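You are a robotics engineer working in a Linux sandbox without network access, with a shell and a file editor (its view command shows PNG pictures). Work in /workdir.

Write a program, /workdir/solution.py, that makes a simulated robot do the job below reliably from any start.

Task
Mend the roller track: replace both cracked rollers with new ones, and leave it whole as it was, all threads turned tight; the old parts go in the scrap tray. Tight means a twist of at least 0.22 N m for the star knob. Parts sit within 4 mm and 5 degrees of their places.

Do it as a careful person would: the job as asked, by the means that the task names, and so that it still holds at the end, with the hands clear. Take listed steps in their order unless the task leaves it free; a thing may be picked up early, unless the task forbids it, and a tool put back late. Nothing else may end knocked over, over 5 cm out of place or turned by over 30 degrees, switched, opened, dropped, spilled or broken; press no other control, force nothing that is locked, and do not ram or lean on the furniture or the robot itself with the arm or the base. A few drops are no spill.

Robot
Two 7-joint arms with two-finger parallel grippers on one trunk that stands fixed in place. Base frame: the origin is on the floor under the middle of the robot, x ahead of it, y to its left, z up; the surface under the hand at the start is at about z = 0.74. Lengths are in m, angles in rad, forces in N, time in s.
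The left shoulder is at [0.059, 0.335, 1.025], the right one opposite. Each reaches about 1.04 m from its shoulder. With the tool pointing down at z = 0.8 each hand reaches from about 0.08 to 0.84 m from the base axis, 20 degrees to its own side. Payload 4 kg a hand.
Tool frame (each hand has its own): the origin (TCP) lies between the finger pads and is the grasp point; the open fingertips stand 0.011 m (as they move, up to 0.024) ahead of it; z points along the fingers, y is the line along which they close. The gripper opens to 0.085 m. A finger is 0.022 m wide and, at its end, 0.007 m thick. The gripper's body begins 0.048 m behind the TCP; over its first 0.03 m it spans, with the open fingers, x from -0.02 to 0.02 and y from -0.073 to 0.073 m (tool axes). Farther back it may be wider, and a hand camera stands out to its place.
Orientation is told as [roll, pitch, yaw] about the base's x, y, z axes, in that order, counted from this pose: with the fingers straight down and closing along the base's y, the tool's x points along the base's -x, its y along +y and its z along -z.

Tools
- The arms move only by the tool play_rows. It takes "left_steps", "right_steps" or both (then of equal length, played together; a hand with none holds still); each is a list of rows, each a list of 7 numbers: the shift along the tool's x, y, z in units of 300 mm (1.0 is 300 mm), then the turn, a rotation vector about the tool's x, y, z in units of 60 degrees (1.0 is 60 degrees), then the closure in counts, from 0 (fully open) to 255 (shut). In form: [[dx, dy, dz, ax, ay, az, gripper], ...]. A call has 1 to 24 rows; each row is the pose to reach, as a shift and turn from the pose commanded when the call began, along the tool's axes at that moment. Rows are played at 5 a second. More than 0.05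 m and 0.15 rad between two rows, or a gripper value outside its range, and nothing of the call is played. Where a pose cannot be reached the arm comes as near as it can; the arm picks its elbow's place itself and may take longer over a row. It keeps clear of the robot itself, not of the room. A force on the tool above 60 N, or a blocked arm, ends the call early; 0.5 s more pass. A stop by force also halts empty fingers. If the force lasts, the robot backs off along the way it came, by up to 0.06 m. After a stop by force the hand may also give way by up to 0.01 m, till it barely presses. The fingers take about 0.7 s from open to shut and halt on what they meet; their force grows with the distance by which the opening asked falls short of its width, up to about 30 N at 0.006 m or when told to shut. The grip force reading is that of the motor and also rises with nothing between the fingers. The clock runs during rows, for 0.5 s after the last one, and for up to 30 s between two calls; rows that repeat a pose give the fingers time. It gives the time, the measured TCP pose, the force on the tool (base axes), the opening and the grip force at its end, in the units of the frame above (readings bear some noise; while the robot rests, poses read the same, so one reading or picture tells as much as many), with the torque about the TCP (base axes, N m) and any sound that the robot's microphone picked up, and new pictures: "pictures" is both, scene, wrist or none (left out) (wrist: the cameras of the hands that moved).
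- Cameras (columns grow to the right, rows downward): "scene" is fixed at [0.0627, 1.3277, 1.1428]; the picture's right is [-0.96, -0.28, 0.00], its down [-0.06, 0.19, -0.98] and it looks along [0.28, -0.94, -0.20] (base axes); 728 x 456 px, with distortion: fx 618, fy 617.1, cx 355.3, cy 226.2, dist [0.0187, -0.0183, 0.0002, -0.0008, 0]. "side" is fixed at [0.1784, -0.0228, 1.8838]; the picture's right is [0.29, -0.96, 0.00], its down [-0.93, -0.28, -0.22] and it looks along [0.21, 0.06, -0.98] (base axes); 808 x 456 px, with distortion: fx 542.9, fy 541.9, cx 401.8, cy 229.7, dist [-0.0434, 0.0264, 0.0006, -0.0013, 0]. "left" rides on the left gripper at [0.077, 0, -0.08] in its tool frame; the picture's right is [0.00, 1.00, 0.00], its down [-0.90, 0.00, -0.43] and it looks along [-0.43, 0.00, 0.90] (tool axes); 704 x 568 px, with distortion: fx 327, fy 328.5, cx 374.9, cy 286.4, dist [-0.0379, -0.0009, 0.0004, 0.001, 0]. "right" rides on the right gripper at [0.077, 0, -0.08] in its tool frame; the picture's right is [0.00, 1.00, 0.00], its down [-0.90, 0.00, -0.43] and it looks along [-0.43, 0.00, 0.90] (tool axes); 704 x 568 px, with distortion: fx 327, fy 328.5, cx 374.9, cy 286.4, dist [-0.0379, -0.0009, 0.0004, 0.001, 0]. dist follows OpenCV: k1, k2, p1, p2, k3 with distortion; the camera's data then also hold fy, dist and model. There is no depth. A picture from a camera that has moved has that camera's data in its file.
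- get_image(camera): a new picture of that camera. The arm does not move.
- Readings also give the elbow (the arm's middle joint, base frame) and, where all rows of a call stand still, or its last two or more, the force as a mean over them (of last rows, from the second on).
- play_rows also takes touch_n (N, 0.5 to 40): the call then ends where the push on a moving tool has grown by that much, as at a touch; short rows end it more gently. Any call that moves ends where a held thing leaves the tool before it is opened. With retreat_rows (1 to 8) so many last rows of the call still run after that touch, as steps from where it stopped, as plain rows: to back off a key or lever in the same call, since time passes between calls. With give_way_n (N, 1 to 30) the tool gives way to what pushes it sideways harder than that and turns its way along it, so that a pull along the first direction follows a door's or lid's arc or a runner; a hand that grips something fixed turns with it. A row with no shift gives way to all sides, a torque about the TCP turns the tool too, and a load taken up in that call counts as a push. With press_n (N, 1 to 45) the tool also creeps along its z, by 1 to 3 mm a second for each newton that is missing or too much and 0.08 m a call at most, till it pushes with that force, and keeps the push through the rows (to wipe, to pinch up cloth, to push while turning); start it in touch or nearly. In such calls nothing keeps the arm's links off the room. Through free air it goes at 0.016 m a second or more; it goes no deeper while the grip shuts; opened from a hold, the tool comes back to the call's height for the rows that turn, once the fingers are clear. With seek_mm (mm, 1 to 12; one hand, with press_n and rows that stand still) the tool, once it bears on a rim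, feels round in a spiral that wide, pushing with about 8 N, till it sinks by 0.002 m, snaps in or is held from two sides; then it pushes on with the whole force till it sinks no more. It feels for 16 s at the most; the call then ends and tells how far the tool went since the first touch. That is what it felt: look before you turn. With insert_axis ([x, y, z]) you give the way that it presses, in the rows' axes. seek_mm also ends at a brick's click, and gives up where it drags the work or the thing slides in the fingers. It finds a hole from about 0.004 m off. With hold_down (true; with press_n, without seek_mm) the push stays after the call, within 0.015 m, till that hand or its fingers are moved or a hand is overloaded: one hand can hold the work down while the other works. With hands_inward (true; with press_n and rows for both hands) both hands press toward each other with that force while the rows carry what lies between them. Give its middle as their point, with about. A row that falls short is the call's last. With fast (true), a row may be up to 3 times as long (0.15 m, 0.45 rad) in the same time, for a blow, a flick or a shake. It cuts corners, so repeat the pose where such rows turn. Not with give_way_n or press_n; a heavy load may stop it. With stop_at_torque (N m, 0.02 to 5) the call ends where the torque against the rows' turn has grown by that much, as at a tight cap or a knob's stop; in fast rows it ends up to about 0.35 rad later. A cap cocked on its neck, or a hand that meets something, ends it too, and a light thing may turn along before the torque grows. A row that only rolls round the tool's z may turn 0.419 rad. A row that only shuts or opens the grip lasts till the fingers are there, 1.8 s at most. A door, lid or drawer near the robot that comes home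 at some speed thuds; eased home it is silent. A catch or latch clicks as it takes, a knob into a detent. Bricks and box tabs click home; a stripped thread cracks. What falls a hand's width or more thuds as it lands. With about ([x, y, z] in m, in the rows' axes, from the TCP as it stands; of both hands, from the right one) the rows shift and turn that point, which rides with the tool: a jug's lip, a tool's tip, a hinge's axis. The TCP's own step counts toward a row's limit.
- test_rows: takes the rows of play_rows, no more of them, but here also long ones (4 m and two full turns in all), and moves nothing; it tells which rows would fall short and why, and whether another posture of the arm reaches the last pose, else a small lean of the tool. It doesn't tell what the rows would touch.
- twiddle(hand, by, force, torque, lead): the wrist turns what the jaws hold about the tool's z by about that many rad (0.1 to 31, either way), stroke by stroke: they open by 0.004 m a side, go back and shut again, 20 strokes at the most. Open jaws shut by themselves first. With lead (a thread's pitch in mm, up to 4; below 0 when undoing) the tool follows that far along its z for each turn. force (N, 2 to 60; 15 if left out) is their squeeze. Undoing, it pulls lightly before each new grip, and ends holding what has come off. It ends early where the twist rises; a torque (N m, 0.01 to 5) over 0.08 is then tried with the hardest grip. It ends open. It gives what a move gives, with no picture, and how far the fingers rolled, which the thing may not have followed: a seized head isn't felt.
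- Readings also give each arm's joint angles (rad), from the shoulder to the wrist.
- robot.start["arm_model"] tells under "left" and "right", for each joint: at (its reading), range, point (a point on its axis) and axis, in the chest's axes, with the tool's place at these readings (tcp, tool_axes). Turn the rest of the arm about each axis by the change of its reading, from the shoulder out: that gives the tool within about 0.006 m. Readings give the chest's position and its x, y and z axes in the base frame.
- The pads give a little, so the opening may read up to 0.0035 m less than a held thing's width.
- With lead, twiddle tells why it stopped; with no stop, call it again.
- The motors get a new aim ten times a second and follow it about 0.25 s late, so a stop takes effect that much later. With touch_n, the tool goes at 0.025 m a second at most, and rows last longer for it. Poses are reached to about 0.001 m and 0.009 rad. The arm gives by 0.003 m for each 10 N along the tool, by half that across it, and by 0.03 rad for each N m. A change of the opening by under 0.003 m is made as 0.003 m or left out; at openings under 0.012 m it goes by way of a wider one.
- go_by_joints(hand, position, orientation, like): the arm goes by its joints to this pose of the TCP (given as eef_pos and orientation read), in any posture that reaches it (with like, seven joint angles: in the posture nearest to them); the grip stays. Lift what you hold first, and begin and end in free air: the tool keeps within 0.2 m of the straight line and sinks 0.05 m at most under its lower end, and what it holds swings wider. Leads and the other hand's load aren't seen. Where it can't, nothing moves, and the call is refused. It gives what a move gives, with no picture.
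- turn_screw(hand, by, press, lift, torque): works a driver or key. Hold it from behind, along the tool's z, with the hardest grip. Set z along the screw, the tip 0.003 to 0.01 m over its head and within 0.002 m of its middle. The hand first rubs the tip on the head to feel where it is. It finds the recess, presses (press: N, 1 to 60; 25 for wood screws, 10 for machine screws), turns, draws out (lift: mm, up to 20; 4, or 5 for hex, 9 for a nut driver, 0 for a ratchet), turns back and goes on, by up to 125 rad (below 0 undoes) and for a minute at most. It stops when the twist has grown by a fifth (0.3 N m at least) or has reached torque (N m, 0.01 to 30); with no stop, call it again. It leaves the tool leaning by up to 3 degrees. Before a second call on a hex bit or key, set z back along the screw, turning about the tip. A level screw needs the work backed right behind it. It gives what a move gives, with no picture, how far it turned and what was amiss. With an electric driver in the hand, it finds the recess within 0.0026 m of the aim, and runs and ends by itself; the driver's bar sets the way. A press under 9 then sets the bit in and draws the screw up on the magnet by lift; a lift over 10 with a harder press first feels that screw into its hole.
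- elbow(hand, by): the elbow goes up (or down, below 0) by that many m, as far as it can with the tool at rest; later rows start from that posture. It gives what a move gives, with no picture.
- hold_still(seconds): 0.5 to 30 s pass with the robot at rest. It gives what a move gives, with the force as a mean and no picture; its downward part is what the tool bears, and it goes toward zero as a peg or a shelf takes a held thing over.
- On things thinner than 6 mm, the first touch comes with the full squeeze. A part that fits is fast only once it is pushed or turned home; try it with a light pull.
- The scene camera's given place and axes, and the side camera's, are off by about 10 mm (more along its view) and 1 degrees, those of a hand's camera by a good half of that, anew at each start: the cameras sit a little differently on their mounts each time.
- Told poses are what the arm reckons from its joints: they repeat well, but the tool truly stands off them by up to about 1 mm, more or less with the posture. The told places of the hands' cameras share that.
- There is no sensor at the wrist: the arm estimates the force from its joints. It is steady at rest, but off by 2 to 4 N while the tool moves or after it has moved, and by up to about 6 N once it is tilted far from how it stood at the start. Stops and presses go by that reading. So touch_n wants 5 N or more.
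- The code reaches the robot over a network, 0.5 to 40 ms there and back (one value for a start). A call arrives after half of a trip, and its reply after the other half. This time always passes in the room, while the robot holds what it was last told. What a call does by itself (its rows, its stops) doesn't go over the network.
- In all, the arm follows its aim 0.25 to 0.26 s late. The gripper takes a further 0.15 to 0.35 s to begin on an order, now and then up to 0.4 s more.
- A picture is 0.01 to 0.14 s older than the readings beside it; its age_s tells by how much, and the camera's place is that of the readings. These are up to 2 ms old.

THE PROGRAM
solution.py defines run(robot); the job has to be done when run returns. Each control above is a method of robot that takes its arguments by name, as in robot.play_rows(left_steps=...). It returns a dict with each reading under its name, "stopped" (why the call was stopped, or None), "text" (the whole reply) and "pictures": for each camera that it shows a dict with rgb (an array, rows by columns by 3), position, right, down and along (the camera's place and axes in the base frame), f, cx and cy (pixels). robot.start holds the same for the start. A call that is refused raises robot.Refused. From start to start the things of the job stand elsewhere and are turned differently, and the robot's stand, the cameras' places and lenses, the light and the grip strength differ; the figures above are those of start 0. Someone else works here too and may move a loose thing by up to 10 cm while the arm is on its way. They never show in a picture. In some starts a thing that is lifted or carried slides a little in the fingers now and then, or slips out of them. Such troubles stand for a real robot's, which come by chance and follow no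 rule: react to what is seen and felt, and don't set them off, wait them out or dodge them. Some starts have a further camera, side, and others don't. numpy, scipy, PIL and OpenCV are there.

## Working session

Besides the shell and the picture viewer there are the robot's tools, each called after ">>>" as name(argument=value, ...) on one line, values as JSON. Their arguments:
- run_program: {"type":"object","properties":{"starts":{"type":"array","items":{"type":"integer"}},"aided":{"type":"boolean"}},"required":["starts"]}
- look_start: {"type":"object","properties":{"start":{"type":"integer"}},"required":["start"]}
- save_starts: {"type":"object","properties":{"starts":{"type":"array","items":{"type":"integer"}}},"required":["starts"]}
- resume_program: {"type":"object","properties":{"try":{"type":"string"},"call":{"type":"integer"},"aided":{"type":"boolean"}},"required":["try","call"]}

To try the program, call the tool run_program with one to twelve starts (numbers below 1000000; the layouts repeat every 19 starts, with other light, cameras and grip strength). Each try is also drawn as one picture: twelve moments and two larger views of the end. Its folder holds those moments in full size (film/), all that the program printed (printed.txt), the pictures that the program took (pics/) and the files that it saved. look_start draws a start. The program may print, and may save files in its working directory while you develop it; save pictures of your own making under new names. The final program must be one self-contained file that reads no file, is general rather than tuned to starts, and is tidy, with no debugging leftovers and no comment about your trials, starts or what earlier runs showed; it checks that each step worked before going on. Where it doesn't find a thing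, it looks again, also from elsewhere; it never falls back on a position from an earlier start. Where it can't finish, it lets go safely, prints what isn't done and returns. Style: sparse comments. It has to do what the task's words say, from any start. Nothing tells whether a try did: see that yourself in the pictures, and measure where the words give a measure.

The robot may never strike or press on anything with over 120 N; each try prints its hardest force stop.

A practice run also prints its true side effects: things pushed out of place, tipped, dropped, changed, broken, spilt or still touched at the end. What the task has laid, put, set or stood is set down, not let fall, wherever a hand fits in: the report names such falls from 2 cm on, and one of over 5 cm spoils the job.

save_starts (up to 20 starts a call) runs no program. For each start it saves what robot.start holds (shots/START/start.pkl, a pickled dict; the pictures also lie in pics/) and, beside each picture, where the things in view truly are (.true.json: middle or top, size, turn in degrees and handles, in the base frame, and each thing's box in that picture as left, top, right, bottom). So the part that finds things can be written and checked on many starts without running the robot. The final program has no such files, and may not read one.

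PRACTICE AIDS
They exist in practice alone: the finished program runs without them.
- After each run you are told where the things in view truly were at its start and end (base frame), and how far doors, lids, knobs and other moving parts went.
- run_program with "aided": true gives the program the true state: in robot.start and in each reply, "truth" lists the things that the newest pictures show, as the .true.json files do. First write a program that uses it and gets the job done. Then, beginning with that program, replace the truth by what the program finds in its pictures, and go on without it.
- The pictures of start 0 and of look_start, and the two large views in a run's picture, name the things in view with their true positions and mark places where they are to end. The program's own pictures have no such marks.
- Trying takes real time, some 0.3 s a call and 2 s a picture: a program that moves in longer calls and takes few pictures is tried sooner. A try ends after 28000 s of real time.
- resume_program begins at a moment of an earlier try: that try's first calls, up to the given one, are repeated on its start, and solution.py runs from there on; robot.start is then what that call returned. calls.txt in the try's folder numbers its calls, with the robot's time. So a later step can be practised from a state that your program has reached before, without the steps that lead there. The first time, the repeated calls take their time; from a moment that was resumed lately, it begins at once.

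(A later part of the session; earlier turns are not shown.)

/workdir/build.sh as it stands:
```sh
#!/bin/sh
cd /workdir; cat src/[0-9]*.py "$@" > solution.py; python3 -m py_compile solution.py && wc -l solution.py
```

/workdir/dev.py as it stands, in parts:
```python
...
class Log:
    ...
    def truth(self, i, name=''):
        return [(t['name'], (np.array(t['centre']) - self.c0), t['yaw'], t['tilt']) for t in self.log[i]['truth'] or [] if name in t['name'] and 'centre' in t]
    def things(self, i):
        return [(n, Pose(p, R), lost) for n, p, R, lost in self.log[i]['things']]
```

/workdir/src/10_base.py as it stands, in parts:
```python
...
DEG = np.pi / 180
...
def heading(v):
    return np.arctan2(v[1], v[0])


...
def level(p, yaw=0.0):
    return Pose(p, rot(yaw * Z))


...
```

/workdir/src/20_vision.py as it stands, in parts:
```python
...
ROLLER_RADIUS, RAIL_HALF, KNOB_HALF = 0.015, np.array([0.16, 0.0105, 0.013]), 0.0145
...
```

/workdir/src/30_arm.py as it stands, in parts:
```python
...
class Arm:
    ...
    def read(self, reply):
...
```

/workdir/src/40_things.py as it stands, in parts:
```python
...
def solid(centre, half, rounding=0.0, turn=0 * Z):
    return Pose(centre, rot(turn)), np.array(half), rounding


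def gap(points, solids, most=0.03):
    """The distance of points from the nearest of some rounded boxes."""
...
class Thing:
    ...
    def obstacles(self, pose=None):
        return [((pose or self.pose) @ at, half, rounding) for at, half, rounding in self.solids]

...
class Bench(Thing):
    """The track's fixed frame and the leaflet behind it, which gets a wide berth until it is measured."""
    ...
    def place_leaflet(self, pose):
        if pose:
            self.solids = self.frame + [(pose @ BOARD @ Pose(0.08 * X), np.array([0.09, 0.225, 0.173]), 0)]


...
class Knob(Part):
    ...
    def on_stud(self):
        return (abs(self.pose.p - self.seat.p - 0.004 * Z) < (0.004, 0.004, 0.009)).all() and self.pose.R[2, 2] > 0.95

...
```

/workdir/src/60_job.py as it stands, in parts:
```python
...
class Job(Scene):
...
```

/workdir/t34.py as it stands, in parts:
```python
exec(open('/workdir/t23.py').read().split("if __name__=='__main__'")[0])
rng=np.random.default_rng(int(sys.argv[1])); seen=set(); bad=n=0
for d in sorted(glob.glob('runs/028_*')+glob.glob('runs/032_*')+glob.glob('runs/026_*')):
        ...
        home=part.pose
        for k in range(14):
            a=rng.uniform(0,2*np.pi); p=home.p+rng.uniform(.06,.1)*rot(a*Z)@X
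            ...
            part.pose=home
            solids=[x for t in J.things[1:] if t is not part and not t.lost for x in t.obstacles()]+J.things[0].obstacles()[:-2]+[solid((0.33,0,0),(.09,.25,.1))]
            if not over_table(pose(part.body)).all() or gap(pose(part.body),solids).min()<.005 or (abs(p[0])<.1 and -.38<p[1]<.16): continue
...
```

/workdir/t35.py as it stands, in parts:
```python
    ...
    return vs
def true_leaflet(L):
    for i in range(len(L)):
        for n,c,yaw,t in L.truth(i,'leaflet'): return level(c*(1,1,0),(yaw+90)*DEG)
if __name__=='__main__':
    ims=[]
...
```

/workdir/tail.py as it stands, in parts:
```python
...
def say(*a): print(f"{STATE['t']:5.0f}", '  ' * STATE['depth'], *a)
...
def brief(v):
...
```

```bash
cd /workdir && sed -n '/^def scene/,/^def /p' bench.py | head -20; python3 - <<'E'
s=open('t34.py').read()
s=s.replace("rng=np.random","""def true_leaflet(L):
    for i in range(len(L)):
        for n,c,yaw,t in L.truth(i,'leaflet'): return level(c*(1,1,0),(yaw+90)*DEG)
rng=np.random""",1)
s=s.replace("    out=[]\n","    out=[]; T=true_leaflet(L); J.things[0].place_leaflet(T)\n")
s=s.replace("J.things[0].obstacles()[:-2]+[solid((0.33,0,0),(.09,.25,.1))]","Bench.frame+[(T,np.array([.1,.215,.1]),0)]").replace("range(14)","range(24)")
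open('t34.py','w').write(s)
E
export OMP_NUM_THREADS=1; (python3 t34.py 0 > o0.txt 2>&1 & python3 t34.py 1 > o1.txt 2>&1; wait); cat o0.txt o1.txt
```

```text
def scene(L,i):
    J=Scene.__new__(Scene); J.things=[]
    for n,p,lost in L.things(i):
        t=KIND[n](p,n) if n in KIND else globals()[n](p); t.lost=lost; J.things.append(t)
        if n in KIND: t.seat=min(dict(Knob=KNOB_SEATS,Rail=RAIL_SEATS,Roller=ROLLER_SEATS)[n],key=lambda s:norm(s.p-p.p))
    return J
def pairs(runs,kind,word):
12 [0.5  0.08] []
14 [0.4  0.08] []
16 [0.64 0.03] [('Roller', [137, 126], 1, 'ok')]
4 [0.55 0.03] []
8 [0.5  0.08] []
10 [0.5  0.08] [('Knob', [280, -351], 1, 'ok')]
18 [0.4  0.03] []
6 [ 0.5  -0.02] []
0 558
11 [0.55 0.08] []
13 [0.5  0.03] []
15 [ 0.5  -0.07] []
3 [0.55 0.03] [('Roller', [147, 71], 1, 'ok')]
5 [ 0.55 -0.07] []
9 [0.44 0.08] []
7 [ 0.4  -0.02] [('Knob', [277, -337], 0, 'DEAD')]
17 [ 0.4  -0.02] []
1 541
```

```bash
cd /workdir && cat > x_near.py <<'E'

# ---- development: knobs parked against the leaflet, rails as if beside the wall
_spots, _at_start, _take = Job.spots, Job.at_start, Job.take
def spots(self, part):
    if isinstance(part, Knob) and part.on_stud() and len(self.bench.solids) == len(Bench.frame) + 1:
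        P = np.c_[self.rng.uniform(0.13, 0.4, 4000), self.rng.uniform(-0.42, 0.42, 4000), np.full(4000, 0.012)]
        d = gap(P, self.bench.solids[-1:], 0.1) - 0.02
        ok = (d > 0) & (d < 0.03) & (gap(P, self.obstacles(part)) > 0.02) & (abs(P[:, 1]) > 0.2)
        P, d = P[ok][:40], d[ok][:40]
        poses = [level((*p[:2], KNOB_HALF), a * DEG) for p in P for a in range(0, 360, 30)]
        return poses, np.repeat(600 * d, 12)
    return _spots(self, part)
def at_start(self, part):
    global WALL_Y
    if isinstance(part, Rail) and part.pose.p[2] < 0.02 and not getattr(part, 'rolled', 0):
        for d in ((0.065, 0.042)[part.pose.p[1] > 0], 0.06, 0.08, 0.1, 0.12, 0.14):
            WALL_Y = part.pose.p[1] - d
            r = _at_start(self, part); WALL_Y = -0.65
            if np.isfinite(r[1]).any(): return r
    return _at_start(self, part)
def take(self, part, way):
    if isinstance(part, Rail) and part.pose.p[2] < 0.02: part.rolled = 1
    return _take(self, part, way)
Job.spots, Job.at_start, Job.take = spots, at_start, take
_init2 = Job.__init__
def init2(self, robot):
    _init2(self, robot); self.rng = np.random.default_rng(int(robot.start['pictures']['left']['rgb'].sum()))
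Job.__init__ = init2
_place = Bench.place_leaflet
def place(self, pose):
    say('leaflet', pose and (brief(pose), round(heading(pose.R[:, 0]) / DEG, 1))); _place(self, pose)
Bench.place_leaflet = place
E
./build.sh tail.py x_near.py; python3 -c "print([(s,s%19) for s in range(532,551)])"
```

```text
1548 solution.py
[(532, 0), (533, 1), (534, 2), (535, 3), (536, 4), (537, 5), (538, 6), (539, 7), (540, 8), (541, 9), (542, 10), (543, 11), (544, 12), (545, 13), (546, 14), (547, 15), (548, 16), (549, 17), (550, 18)]
```

>>> run_program(starts=[533,534,539,542,546,548], aided=true)

```text
start 533: the program ran to its end; ended at 793 s after 564 calls; force stops 0; side effects: none; picture: runs/034_start533/film.png
truly, at the start (base frame, m): roller middle [0.395, 0.11, 0.782], turned -90.0 degrees; roller middle [0.39, 0.407, 0.755], turned 56.0 degrees; roller middle [0.395, 0.006, 0.782], turned -90.0 degrees; roller middle [0.395, -0.046, 0.782], turned -90.0 degrees; roller middle [0.376, 0.246, 0.766], turned -91.0 degrees; roller middle [0.395, -0.15, 0.782], turned -90.0 degrees; guide rail middle [0.295, -0.02, 0.805], turned -90.0 degrees; guide rail middle [0.495, -0.02, 0.805], turned -90.0 degrees; star knob middle [0.295, -0.02, 0.832], turned -90.0 degrees; star knob middle [0.495, -0.02, 0.832], turned -90.0 degrees; cracked roller middle [0.395, 0.058, 0.782], turned -90.0 degrees; cracked roller middle [0.395, -0.098, 0.782], turned -90.0 degrees; track scrap top [0.395, -0.33, 0.744], turned -90.0 degrees; scrap tray middle [0.395, -0.33, 0.757], turned -90.0 degrees; roller cradle middle [0.377, 0.278, 0.756], turned -91.0 degrees; leaflet middle [0.721, -0.104, 0.873], turned -80.0 degrees
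truly, at the end (base frame, m): roller middle [0.395, 0.11, 0.782], turned -90.0 degrees; roller middle [0.395, 0.059, 0.782], turned 90.0 degrees; roller middle [0.395, 0.006, 0.782], turned -90.0 degrees; roller middle [0.395, -0.046, 0.782], turned -90.0 degrees; roller middle [0.395, -0.097, 0.782], turned -90.0 degrees; roller middle [0.395, -0.15, 0.782], turned -90.0 degrees; guide rail middle [0.6, 0.44, 0.753], turned -15.0 degrees; guide rail middle [0.497, -0.501, 0.753], turned 180.0 degrees; star knob middle [0.621, -0.281, 0.754], turned 150.0 degrees; star knob middle [0.65, -0.364, 0.754], turned 0.0 degrees; cracked roller middle [0.408, -0.354, 0.759], turned -90.0 degrees; cracked roller middle [0.408, -0.305, 0.759], turned -90.0 degrees; track scrap top [0.395, -0.33, 0.744], turned -90.0 degrees; roller cradle middle [0.377, 0.278, 0.756], turned -91.0 degrees; scrap tray middle [0.395, -0.33, 0.757], turned -90.0 degrees; leaflet middle [0.721, -0.104, 0.873], turned -80.0 degrees
CRASH TypeError('tuple indices must be integers or slices, not numpy.bool')

start 534: the program ran to its end; ended at 860 s after 598 calls; force stops 0; side effects: none; picture: runs/034_start534/film.png
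truly, at the start (base frame, m): roller middle [0.395, 0.16, 0.782], turned -90.0 degrees; roller middle [0.438, 0.429, 0.758], turned -40.0 degrees; roller middle [0.395, 0.056, 0.782], turned -90.0 degrees; roller middle [0.395, 0.004, 0.782], turned -90.0 degrees; roller middle [0.436, 0.237, 0.755], turned 83.0 degrees; roller middle [0.395, -0.1, 0.782], turned -90.0 degrees; guide rail middle [0.295, 0.03, 0.805], turned -90.0 degrees; guide rail middle [0.495, 0.03, 0.805], turned -90.0 degrees; star knob middle [0.295, 0.03, 0.832], turned -90.0 degrees; star knob middle [0.495, 0.03, 0.832], turned -90.0 degrees; cracked roller middle [0.395, 0.108, 0.782], turned -90.0 degrees; cracked roller middle [0.395, -0.048, 0.782], turned -90.0 degrees; track scrap top [0.395, -0.28, 0.744], turned -90.0 degrees; roller cradle middle [0.456, 0.318, 0.756], turned -93.0 degrees; leaflet middle [0.679, -0.032, 0.873], turned -99.0 degrees; scrap tray middle [0.395, -0.28, 0.757], turned -90.0 degrees
truly, at the end (base frame, m): roller middle [0.395, 0.16, 0.782], turned -90.0 degrees; roller middle [0.395, 0.108, 0.782], turned -90.0 degrees; roller middle [0.395, 0.056, 0.782], turned -90.0 degrees; roller middle [0.395, 0.004, 0.782], turned -90.0 degrees; roller middle [0.395, -0.048, 0.782], turned 90.0 degrees; roller middle [0.395, -0.1, 0.782], turned -90.0 degrees; guide rail middle [0.639, 0.49, 0.753], turned -30.0 degrees; guide rail middle [0.502, -0.45, 0.753], turned 180.0 degrees; star knob middle [0.615, 0.231, 0.754], turned -30.0 degrees; star knob middle [0.59, -0.275, 0.754], turned -180.0 degrees; cracked roller middle [0.406, -0.303, 0.759], turned -90.0 degrees; cracked roller middle [0.406, -0.255, 0.759], turned -90.0 degrees; track scrap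 top [0.395, -0.28, 0.744], turned -90.0 degrees; roller cradle middle [0.456, 0.318, 0.756], turned -93.0 degrees; scrap tray middle [0.395, -0.28, 0.757], turned -90.0 degrees; leaflet middle [0.683, -0.026, 0.873], turned -99.0 degrees
CRASH TypeError('tuple indices must be integers or slices, not numpy.bool')

start 539: the program ran to its end; ended at 815 s after 573 calls; force stops 0; side effects: none; picture: runs/034_start539/film.png
truly, at the start (base frame, m): roller middle [0.395, 0.11, 0.782], turned -90.0 degrees; roller middle [0.437, 0.385, 0.758], turned 173.0 degrees; roller middle [0.395, 0.006, 0.782], turned -90.0 degrees; roller middle [0.395, -0.046, 0.782], turned -90.0 degrees; roller middle [0.388, 0.243, 0.766], turned -108.0 degrees; roller middle [0.395, -0.15, 0.782], turned -90.0 degrees; guide rail middle [0.295, -0.02, 0.805], turned -90.0 degrees; guide rail middle [0.495, -0.02, 0.805], turned -90.0 degrees; star knob middle [0.295, -0.02, 0.832], turned -90.0 degrees; star knob middle [0.495, -0.02, 0.832], turned -90.0 degrees; cracked roller middle [0.395, 0.058, 0.782], turned -90.0 degrees; cracked roller middle [0.395, -0.098, 0.782], turned -90.0 degrees; track scrap top [0.395, -0.33, 0.744], turned -90.0 degrees; leaflet middle [0.678, -0.113, 0.873], turned -82.0 degrees; roller cradle middle [0.398, 0.273, 0.756], turned -108.0 degrees; scrap tray middle [0.395, -0.33, 0.757], turned -90.0 degrees
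truly, at the end (base frame, m): roller middle [0.395, 0.11, 0.782], turned -90.0 degrees; roller middle [0.394, 0.058, 0.782], turned 90.0 degrees; roller middle [0.395, 0.006, 0.782], turned -90.0 degrees; roller middle [0.395, -0.046, 0.782], turned -90.0 degrees; roller middle [0.395, -0.098, 0.782], turned -90.0 degrees; roller middle [0.395, -0.15, 0.782], turned -90.0 degrees; guide rail middle [0.619, 0.441, 0.753], turned -30.0 degrees; guide rail middle [0.501, -0.5, 0.753], turned -180.0 degrees; star knob middle [0.58, -0.286, 0.754], turned 150.0 degrees; star knob middle [0.591, -0.347, 0.754], turned 150.0 degrees; cracked roller middle [0.408, -0.306, 0.759], turned -90.0 degrees; cracked roller middle [0.407, -0.355, 0.759], turned -90.0 degrees; track scrap top [0.395, -0.33, 0.744], turned -90.0 degrees; roller cradle middle [0.398, 0.273, 0.756], turned -108.0 degrees; scrap tray middle [0.395, -0.33, 0.757], turned -90.0 degrees; leaflet middle [0.678, -0.113, 0.873], turned -82.0 degrees
CRASH TypeError('tuple indices must be integers or slices, not numpy.bool')

start 542: the program ran to its end; ended at 787 s after 560 calls; force stops 0; side effects: none; picture: runs/034_start542/film.png
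truly, at the start (base frame, m): roller middle [0.495, 0.21, 0.782], turned -90.0 degrees; roller middle [0.441, 0.477, 0.758], turned 145.0 degrees; roller middle [0.495, 0.106, 0.782], turned -90.0 degrees; roller middle [0.495, 0.054, 0.782], turned -90.0 degrees; roller middle [0.457, 0.349, 0.766], turned -92.0 degrees; roller middle [0.495, -0.05, 0.782], turned -90.0 degrees; guide rail middle [0.395, 0.08, 0.805], turned -90.0 degrees; guide rail middle [0.595, 0.08, 0.805], turned -90.0 degrees; star knob middle [0.395, 0.08, 0.832], turned -90.0 degrees; star knob middle [0.595, 0.08, 0.832], turned -90.0 degrees; cracked roller middle [0.495, 0.158, 0.782], turned -90.0 degrees; cracked roller middle [0.495, 0.002, 0.782], turned -90.0 degrees; track scrap top [0.495, -0.23, 0.744], turned -90.0 degrees; scrap tray middle [0.495, -0.23, 0.757], turned -90.0 degrees; roller cradle middle [0.458, 0.381, 0.756], turned -92.0 degrees
truly, at the end (base frame, m): roller middle [0.495, 0.21, 0.782], turned -90.0 degrees; roller middle [0.495, 0.158, 0.782], turned 90.0 degrees; roller middle [0.495, 0.106, 0.782], turned -90.0 degrees; roller middle [0.495, 0.054, 0.782], turned -90.0 degrees; roller middle [0.495, 0.002, 0.782], turned -90.0 degrees; roller middle [0.495, -0.05, 0.782], turned -90.0 degrees; guide rail middle [0.641, 0.541, 0.753], turned -30.0 degrees; guide rail middle [0.602, -0.4, 0.753], turned -180.0 degrees; star knob middle [0.701, -0.218, 0.754], turned 150.0 degrees; star knob middle [0.692, -0.159, 0.754], turned -60.0 degrees; cracked roller middle [0.495, -0.253, 0.759], turned -90.0 degrees; cracked roller middle [0.495, -0.205, 0.759], turned -90.0 degrees; track scrap top [0.495, -0.23, 0.744], turned -90.0 degrees; roller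 cradle middle [0.458, 0.38, 0.756], turned -92.0 degrees; scrap tray middle [0.495, -0.23, 0.757], turned -90.0 degrees; leaflet middle [0.796, -0.018, 0.873], turned -82.0 degrees
CRASH TypeError('tuple indices must be integers or slices, not numpy.bool')

start 546: the program ran to its end; ended at 382 s after 213 calls; force stops 0; side effects: none; picture: runs/034_start546/film.png
truly, at the start (base frame, m): roller middle [0.395, 0.21, 0.782], turned -90.0 degrees; roller middle [0.262, 0.302, 0.755], turned -78.0 degrees; roller middle [0.395, 0.106, 0.782], turned -90.0 degrees; roller middle [0.395, 0.054, 0.782], turned -90.0 degrees; roller middle [0.32, 0.365, 0.766], turned -87.0 degrees; roller middle [0.395, -0.05, 0.782], turned -90.0 degrees; guide rail middle [0.295, 0.08, 0.805], turned -90.0 degrees; guide rail middle [0.495, 0.08, 0.805], turned -90.0 degrees; star knob middle [0.295, 0.08, 0.832], turned -90.0 degrees; star knob middle [0.495, 0.08, 0.832], turned -90.0 degrees; cracked roller middle [0.395, 0.158, 0.782], turned -90.0 degrees; cracked roller middle [0.395, 0.002, 0.782], turned -90.0 degrees; track scrap top [0.395, -0.23, 0.744], turned -90.0 degrees; scrap tray middle [0.395, -0.23, 0.757], turned -90.0 degrees; leaflet middle [0.685, 0.155, 0.873], turned -85.0 degrees; roller cradle middle [0.318, 0.397, 0.756], turned -87.0 degrees
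truly, at the end (base frame, m): roller middle [0.395, 0.21, 0.782], turned -90.0 degrees; roller middle [0.262, 0.302, 0.755], turned -78.0 degrees; roller middle [0.395, 0.106, 0.782], turned -90.0 degrees; roller middle [0.395, 0.054, 0.782], turned -90.0 degrees; roller middle [0.32, 0.365, 0.766], turned -87.0 degrees; roller middle [0.395, -0.05, 0.782], turned -90.0 degrees; guide rail middle [0.295, 0.08, 0.805], turned -90.0 degrees; guide rail middle [0.495, 0.08, 0.805], turned -90.0 degrees; star knob middle [0.295, 0.08, 0.832], turned -90.0 degrees; star knob middle [0.495, 0.08, 0.84], turned 110.0 degrees; cracked roller middle [0.395, 0.158, 0.782], turned -90.0 degrees; cracked roller middle [0.395, 0.002, 0.782], turned -90.0 degrees; track scrap top [0.395, -0.23, 0.744], turned -90.0 degrees; scrap tray middle [0.395, -0.23, 0.757], turned -90.0 degrees; roller cradle middle [0.318, 0.397, 0.756], turned -87.0 degrees
Stopped: the star knob does not come off. Not done: take the knobs off; take the rails off; put the cracked rollers in the scrap tray; fit the new rollers; check the other rollers; put the rails back; turn the knobs tight.

start 548: the program ran to its end; ended at 1862 s after 867 calls; force stops 0; side effects: none; picture: runs/034_start548/film.png
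truly, at the start (base frame, m): roller middle [0.645, 0.16, 0.782], turned -90.0 degrees; roller middle [0.643, 0.333, 0.76], turned 8.0 degrees; roller middle [0.645, 0.056, 0.782], turned -90.0 degrees; roller middle [0.645, 0.004, 0.782], turned -90.0 degrees; roller middle [0.785, 0.238, 0.755], turned 179.0 degrees; roller middle [0.645, -0.1, 0.782], turned -90.0 degrees; guide rail middle [0.545, 0.03, 0.805], turned -90.0 degrees; guide rail middle [0.745, 0.03, 0.805], turned -90.0 degrees; star knob middle [0.545, 0.03, 0.832], turned -90.0 degrees; star knob middle [0.745, 0.03, 0.832], turned -90.0 degrees; cracked roller middle [0.645, 0.108, 0.782], turned -90.0 degrees; cracked roller middle [0.645, -0.048, 0.782], turned -90.0 degrees; track scrap top [0.645, -0.28, 0.744], turned -90.0 degrees; scrap tray middle [0.645, -0.28, 0.757], turned -90.0 degrees; roller cradle middle [0.615, 0.33, 0.756], turned -88.0 degrees
truly, at the end (base frame, m): roller middle [0.645, 0.16, 0.782], turned -90.0 degrees; roller middle [0.643, 0.333, 0.76], turned 8.0 degrees; roller middle [0.645, 0.056, 0.782], turned -90.0 degrees; roller middle [0.645, 0.004, 0.782], turned -90.0 degrees; roller middle [0.785, 0.238, 0.755], turned 179.0 degrees; roller middle [0.645, -0.1, 0.782], turned -90.0 degrees; guide rail middle [0.545, 0.03, 0.805], turned -90.0 degrees; guide rail middle [0.745, 0.03, 0.805], turned -90.0 degrees; star knob middle [0.545, 0.03, 0.832], turned -98.0 degrees; star knob middle [0.883, -0.193, 0.754], turned -120.0 degrees; cracked roller middle [0.645, 0.108, 0.782], turned -90.0 degrees; cracked roller middle [0.645, -0.048, 0.782], turned -90.0 degrees; track scrap top [0.645, -0.28, 0.744], turned -90.0 degrees; roller cradle middle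 [0.615, 0.33, 0.756], turned -88.0 degrees; scrap tray middle [0.645, -0.28, 0.757], turned -90.0 degrees
Stopped: the star knob could not be placed. Not done: take the knobs off; take the rails off; put the cracked rollers in the scrap tray; fit the new rollers; check the other rollers; put the rails back; turn the knobs tight.
```

```bash
cd /workdir; for s in 546 548; do echo == $s; sed -E 's/ +/ /g' runs/034_start$s/log.txt | awk '/leaflet/{c=1} c' | cut -c1-230 | head -26; done; echo == 534; sed -E 's/ +/ /g' runs/034_start534/log.txt | awk '/leaflet/{c=1} c' | cut -c1-200 | head -24; grep -h "leaflet" runs/034_*/log.txt
```

```text
== 546
 104 leaflet ('[291 71 0]', 4.8)
 114 fixture <Tray [ 1 -310 0] yaw -0.1> True
 114 bring <star knob [100 0 92] yaw 0.0 tilt 0.0> 
 125 located <star knob [100 -1 91] yaw 30.0 tilt 1.1> marks [0.8, 0.86] err [ 0.3 -0.6 -0.9] true yaw -90.0 tilt 0 picture 26
 125 carry <star knob [100 -1 91] yaw 30.0 tilt 1.1> right w 0.0352 off [ 0. 0. -8.] lean 0/0 to [ 0.18 -0.2 0.01] final False
 141 held 0.0351 err [0. 0. 0.5] true yaw -90.0 tilt 0
 362 !!! unscrew Failed the star knob does not come off picture 27
Stopped: the star knob does not come off. Not done: take the knobs off; take the rails off; put the cracked rollers in the scrap tray; fit the new rollers; check the other rollers; put the rails back; turn the knobs tight.
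 362 lay_aside right
 376 contact -5.3 hold [ 0. 0. 13.8] off [ 0.3 0.4 -5.3]
 382 END 312 s real
== 548
 113 leaflet ('[337 -2 0]', 8.0)
 122 fixture <Tray [ 0 -309 0] yaw 0.0> True
 122 bring <star knob [100 0 92] yaw 0.0 tilt 0.0> 
 134 located <star knob [100 0 92] yaw 29.9 tilt 3.1> marks [0.81, 0.86] err [-0.3 0.2 -0.4] true yaw -90.0 tilt 0 picture 26
 134 carry <star knob [100 0 92] yaw 29.9 tilt 3.1> right w 0.0352 off [-8. 0. -6.] lean 30/30 to [ 0.24 -0.22 0.01] final False
 149 held 0.0353 err [0. 0. 0.5] true yaw -90.0 tilt 0
 484 contact -0.2 hold [-6.2 -0.1 11.9] off [ 0.9 1. -0.2]
 493 located <star knob [ 237 -224 15] yaw -179.7 tilt 0.8> marks [0.93, 0.82] err [-0.5 -0.8 0.6] true yaw -120.0 tilt 0 picture 30
 493 bring <star knob [-100 0 92] yaw 0.0 tilt 0.0> 
 501 located <star knob [-100 0 92] yaw 30.1 tilt 0.3> marks [0.84, 0.81] err [ 0.1 0.4 -0.4] true yaw -90.0 tilt 0 picture 32
 501 drag <star knob [-100 0 92] yaw 30.1 tilt 0.3>
 538 located <star knob [-100 0 92] yaw 24.3 tilt 0.3> marks [0.86, 0.83] err [ 0.3 0.4 -0.4] true yaw -96.0 tilt 0 picture 34
 538 drag <star knob [-100 0 92] yaw 24.3 tilt 0.3>
 574 located <star knob [-100 0 91] yaw 24.8 tilt 0.2> marks [0.86, 0.82] err [ 0.2 0.1 -0.6] true yaw -96.0 tilt 0 picture 36
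 574 drag <star knob [-100 0 91] yaw 24.8 tilt 0.2>
 608 located <star knob [-100 0 91] yaw 25.6 tilt 0.2> marks [0.87, 0.83] err [-0.1 0.4 -0.5] true yaw -95.0 tilt 0 picture 38
 608 drag <star knob [-100 0 91] yaw 25.6 tilt 0.2>
 644 located <star knob [-100 1 92] yaw 25.5 tilt 1.0> marks [0.84, 0.82] err [ 0.3 0.5 -0.4] true yaw -95.0 tilt 0 picture 40
 644 drag <star knob [-100 1 92] yaw 25.5 tilt 1.0>
 678 located <star knob [-100 0 91] yaw 25.4 tilt 0.1> marks [0.84, 0.83] err [ 0.1 0.2 -0.7] true yaw -95.0 tilt 0 picture 42
 678 drag <star knob [-100 0 91] yaw 25.4 tilt 0.1>
 711 located <star knob [-100 1 92] yaw 25.4 tilt 1.0> marks [0.83, 0.82] err [ 0.2 0.6 -0.1] true yaw -95.0 tilt 0 picture 44
 711 drag <star knob [-100 1 92] yaw 25.4 tilt 1.0>
 745 located <star knob [-100 1 91] yaw 23.7 tilt 0.8> marks [0.86, 0.83] err [ 0.1 0.6 -0.5] true yaw -97.0 tilt 0 picture 46
 745 drag <star knob [-100 1 91] yaw 23.7 tilt 0.8>
 779 located <star knob [-100 0 91] yaw 24.5 tilt 0.5> marks [0.87, 0.82] err [ 0.2 0.4 -0.5] true yaw -96.0 tilt 0 picture 48
== 534
 104 leaflet ('[284 -67 0]', -9.5)
 113 fixture <Tray [ -1 -310 0] yaw 0.4> True
 113 bring <star knob [100 0 92] yaw 0.0 tilt 0.0> 
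 126 located <star knob [100 0 92] yaw -29.8 tilt 0.8> marks [0.77, 0.82] err [-0. 0.1 -0.4] true yaw -90.0 tilt 0 picture 26
 126 carry <star knob [100 0 92] yaw -29.8 tilt 0.8> right w 0.0352 off [ 0. 0. -8.] lean 0/0 to [ 0.19 -0.31 0.01] final False
 142 held 0.0351 err [0. 0. 0.5] true yaw -90.0 tilt 0
 276 contact -1.1 hold [ 0.3 -0. 14.6] off [ 0.1 -0.2 -1.1]
 288 candidates -> [(0.63, [195, -305, 14], 2), (0.5, [194, -306, 28], 176)]
 299 candidates -> [(0.59, [195, -305, 14], 1), (0.45, [194, -305, 29], 179)]
 314 located <star knob [ 195 -305 15] yaw 60.7 tilt 0.7> marks [0.82, 0.76] err [-0.2 -0.4 0.6] true yaw -180.0 tilt 0 picture 34
 321 candidates -> [(0.65, [195, -305, 14], 2), (0.51, [194, -306, 29], 176)]
 332 candidates -> [(0.58, [194, -305, 14], 2), (0.45, [195, -305, 29], 179)]
 348 located <star knob [ 195 -305 15] yaw -59.4 tilt 0.8> marks [0.87, 0.7] err [-0.2 -0.2 0.6] true yaw -180.0 tilt 0 picture 40
 348 bring <star knob [-100 0 92] yaw 0.0 tilt 0.0> 
 358 located <star knob [-101 0 92] yaw -30.0 tilt 0.9> marks [0.86, 0.8] err [-0.6 0.1 -0.5] true yaw -90.0 tilt 0 picture 42
 371 located <star knob [-100 0 91] yaw -30.8 tilt 1.8> marks [0.7, 0.79] err [-0.3 0.2 -0.5] true yaw -90.0 tilt 0 picture 44
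 371 carry <star knob [-100 0 91] yaw -30.8 tilt 1.8> left w 0.0352 off [ 0. 0. -8.] lean 0/0 to [0.22 0.2 0.01] final False
 389 held 0.0351 err [0. 0. 0.5] true yaw -90.0 tilt 0
 515 contact -1.3 hold [ 0.6 0.1 14.9] off [-0.1 0.1 -1.3]
 525 located <star knob [220 202 15] yaw 90.8 tilt 1.1> marks [0.74, 0.86] err [-0.1 0.5 0.7] true yaw -30.0 tilt 0 picture 48
 525 bring <rail [100 0 65] yaw 90.0 tilt 0.0> 
 542 located <rail [100 -1 65] yaw 90.0 tilt 2.2> marks [0.77, 0.95] err [ 0.1 -0.6 0.1] true yaw -90.0 tilt 0 picture 50
 542 carry <rail [100 -1 65] yaw 90.0 tilt 2.2> right w 0.021 off [ 0. 0. -9.] lean 2/0 to [ 0.1 -0.48 0.01] final False
 558 held 0.0213 err [ 0.1 -0.5 -0.1] true yaw -90.0 tilt 0
  106  leaflet ('[326 -82   0]', 10.0)
  104  leaflet ('[284 -67   0]', -9.5)
  107  leaflet ('[283 -91   0]', 8.7)
  102  leaflet ('[301 -96   0]', 8.0)
  104  leaflet ('[291  71   0]', 4.8)
  113  leaflet ('[337  -2   0]', 8.0)
```

```bash
cd /workdir && grep "unscrew" runs/034_start546/q.txt | sed -E 's/ +/ /g' | cut -c1-130 | sed -n '1,12p;60,72p'; cat > t38.py <<'E'
exec(open('/workdir/dev.py').read())
L=Log('034',534); last=None
for i in range(len(L)):
    for n,c,yaw,t in L.truth(i,'leaflet'):
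        k=(c*1000).round().tolist()+[yaw]
        if k!=last: print(i,L.log[i]['tag'],L.log[i]['t'],k); last=k
E
python3 t38.py
```

```text
145 right play unscrew star knobstar knob [0.1 0. 0.11] q [ 0.31 1.13 -1.12 1.17 0.98 1.37 1.65] elbow [0.36 0.11 0.19] top [0.23 
146 right play unscrew star knobstar knob [0.1 0. 0.11] q [ 0.31 1.12 -1.12 1.17 0.98 1.37 1.65] elbow [0.36 0.11 0.19] top [0.23 
146 right play unscrew star knobstar knob [0.1 0. 0.11] q [ 0.31 1.12 -1.12 1.17 0.97 1.37 1.65] elbow [0.36 0.11 0.19] top [0.23 
151 right play unscrew star knobstar knob [0.1 0. 0.11] q [ 1.23 1.08 1.14 1.22 -0.95 1.38 -1.41] elbow [0.13 0.35 0.19] top [0.23
151 right play unscrew star knobstar knob [ 0.1 -0. 0.11] q [ 1.23 1.08 1.14 1.22 -0.95 1.38 -1.41] elbow [0.13 0.35 0.19] top [0.
156 right play unscrew star knobstar knob [0.1 0. 0.11] q [ 0.32 1.1 -1.07 1.17 0.93 1.34 1.67] elbow [0.35 0.11 0.2 ] top [0.23 0
157 right play unscrew star knobstar knob [0.1 0. 0.11] q [ 0.33 1.1 -1.06 1.17 0.93 1.34 1.67] elbow [0.35 0.11 0.2 ] top [0.23 0
158 right play unscrew star knobstar knob [0.1 0. 0.11] q [ 0.33 1.1 -1.06 1.17 0.93 1.34 1.67] elbow [0.35 0.11 0.2 ] top [0.23 0
162 right play unscrew star knobstar knob [ 0.1 -0. 0.11] q [ 1.16 1. 0.91 1.21 -0.76 1.28 -1.51] elbow [0.15 0.32 0.22] top [0.23
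163 right play unscrew star knobstar knob [ 0.1 -0. 0.11] q [ 1.16 1. 0.91 1.21 -0.76 1.28 -1.51] elbow [0.15 0.32 0.22] top [0.23
168 right play unscrew star knobstar knob [0.1 0. 0.11] q [ 0.36 1.05 -0.95 1.17 0.82 1.29 1.73] elbow [0.34 0.12 0.21] top [0.23 
169 right play unscrew star knobstar knob [0.1 0. 0.11] q [ 0.36 1.05 -0.94 1.17 0.82 1.29 1.72] elbow [0.34 0.12 0.21] top [0.23 
281 right play unscrew star knobstar knob [ 0.1 -0. 0.12] q [ 1.22 1.05 1.1 1.2 -0.9 1.38 -1.43] elbow [0.13 0.34 0.2 ] top [0.23 
286 right play unscrew star knobstar knob [0.1 0. 0.12] q [ 0.34 1.08 -1.05 1.15 0.91 1.35 1.68] elbow [0.35 0.11 0.2 ] top [0.23 
287 right play unscrew star knobstar knob [0.1 0. 0.12] q [ 0.34 1.08 -1.04 1.15 0.9 1.36 1.68] elbow [0.35 0.12 0.2 ] top [0.23 0
287 right play unscrew star knobstar knob [0.1 0. 0.12] q [ 0.34 1.08 -1.04 1.15 0.9 1.36 1.68] elbow [0.35 0.12 0.2 ] top [0.23 0
292 right play unscrew star knobstar knob [ 0.1 -0. 0.12] q [ 1.23 1.07 1.13 1.2 -0.93 1.39 -1.42] elbow [0.13 0.35 0.2 ] top [0.2
293 right play unscrew star knobstar knob [ 0.1 -0. 0.12] q [ 1.23 1.06 1.13 1.2 -0.93 1.4 -1.42] elbow [0.13 0.35 0.2 ] top [0.23
297 right play unscrew star knobstar knob [0.1 0. 0.12] q [ 0.33 1.09 -1.08 1.15 0.93 1.37 1.68] elbow [0.35 0.11 0.2 ] top [0.23 
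298 right play unscrew star knobstar knob [0.1 0. 0.12] q [ 0.34 1.09 -1.07 1.15 0.93 1.38 1.68] elbow [0.35 0.11 0.2 ] top [0.23 
299 right play unscrew star knobstar knob [0.1 0. 0.12] q [ 0.34 1.09 -1.07 1.15 0.93 1.37 1.68] elbow [0.35 0.11 0.2 ] top [0.23 
304 right play unscrew star knobstar knob [ 0.1 -0. 0.12] q [ 1.21 1.04 1.07 1.21 -0.88 1.36 -1.44] elbow [0.14 0.34 0.21] top [0.
304 right play unscrew star knobstar knob [ 0.1 -0. 0.12] q [ 1.21 1.04 1.07 1.2 -0.88 1.36 -1.44] elbow [0.14 0.34 0.21] top [0.2
309 right play unscrew star knobstar knob [ 0.1 -0. 0.12] q [ 0.33 1.1 -1.1 1.15 0.95 1.38 1.67] elbow [0.36 0.11 0.2 ] top [0.23 
310 right play unscrew star knobstar knob [0.1 0. 0.12] q [ 0.33 1.1 -1.09 1.15 0.95 1.39 1.66] elbow [0.35 0.11 0.2 ] top [0.23 0
0 calibrate  11.3 [284.0, -62.0, 133.0, -99.0]
28 locate star knob 285.1 [288.0, -56.0, 133.0, -99.0]
```

```bash
cd /workdir && ls && wc -l src/*.py && cat x_near.py && cat build.sh
```

```text
__pycache__
a1.py
b0.txt
b1.txt
bench.py
bench2.py
build.sh
cases_k_024.pkl
cases_o_017,024,026.pkl
cases_r_017,024,026.pkl
dev.py
e.py
ed.py
ex1.py
ex10.py
ex2.py
ex3.py
ex4.py
ex5.py
ex6.py
ex7.py
ex8.py
ex9.py
eyes013.pkl
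fix0L.npy
fix0left.npy
fix0right.npy
fix14left.npy
fix14right.npy
fix16left.npy
fix16right.npy
fix3left.npy
fix3right.npy
lib0.py
m1.py
mont.py
notes.py
notes2.py
o0.txt
o1.txt
pics
q.py
qs.py
qs2.py
runs
shots
solution.py
src
src_bak1
src_bak2
src_bak3
start0
summ.py
t1.py
t10.py
t11.py
t12.py
t13.py
t14.py
t15.py
t16.py
t17.py
t18.py
t19.py
t2.py
t20.py
t21.py
t22.py
t23.py
t24.py
t25.py
t26.py
t27.py
t28.py
t3.py
t30.py
t31.py
t32.py
t33.py
t34.py
t35.py
t36.py
t37.py
t38.py
t4.py
t5.py
t6.py
t7.py
t8.py
t9.py
tail.py
vis0.py
vis1.py
x1.py
x2.py
x_block.py
x_near.py
x_stress.py
   77 src/10_base.py
  338 src/20_vision.py
  173 src/30_arm.py
  177 src/40_things.py
  195 src/50_scene.py
  469 src/60_job.py
 1429 total

# ---- development: knobs parked against the leaflet, rails as if beside the wall
_spots, _at_start, _take = Job.spots, Job.at_start, Job.take
def spots(self, part):
    if isinstance(part, Knob) and part.on_stud() and len(self.bench.solids) == len(Bench.frame) + 1:
        P = np.c_[self.rng.uniform(0.13, 0.4, 4000), self.rng.uniform(-0.42, 0.42, 4000), np.full(4000, 0.012)]
        d = gap(P, self.bench.solids[-1:], 0.1) - 0.02
        ok = (d > 0) & (d < 0.03) & (gap(P, self.obstacles(part)) > 0.02) & (abs(P[:, 1]) > 0.2)
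        P, d = P[ok][:40], d[ok][:40]
        poses = [level((*p[:2], KNOB_HALF), a * DEG) for p in P for a in range(0, 360, 30)]
        return poses, np.repeat(600 * d, 12)
    return _spots(self, part)
def at_start(self, part):
    global WALL_Y
    if isinstance(part, Rail) and part.pose.p[2] < 0.02 and not getattr(part, 'rolled', 0):
        for d in ((0.065, 0.042)[part.pose.p[1] > 0], 0.06, 0.08, 0.1, 0.12, 0.14):
            WALL_Y = part.pose.p[1] - d
            r = _at_start(self, part); WALL_Y = -0.65
            if np.isfinite(r[1]).any(): return r
    return _at_start(self, part)
def take(self, part, way):
    if isinstance(part, Rail) and part.pose.p[2] < 0.02: part.rolled = 1
    return _take(self, part, way)
Job.spots, Job.at_start, Job.take = spots, at_start, take
_init2 = Job.__init__
def init2(self, robot):
    _init2(self, robot); self.rng = np.random.default_rng(int(robot.start['pictures']['left']['rgb'].sum()))
Job.__init__ = init2
_place = Bench.place_leaflet
def place(self, pose):
    say('leaflet', pose and (brief(pose), round(heading(pose.R[:, 0]) / DEG, 1))); _place(self, pose)
Bench.place_leaflet = place
#!/bin/sh
cd /workdir; cat src/[0-9]*.py "$@" > solution.py; python3 -m py_compile solution.py && wc -l solution.py
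```

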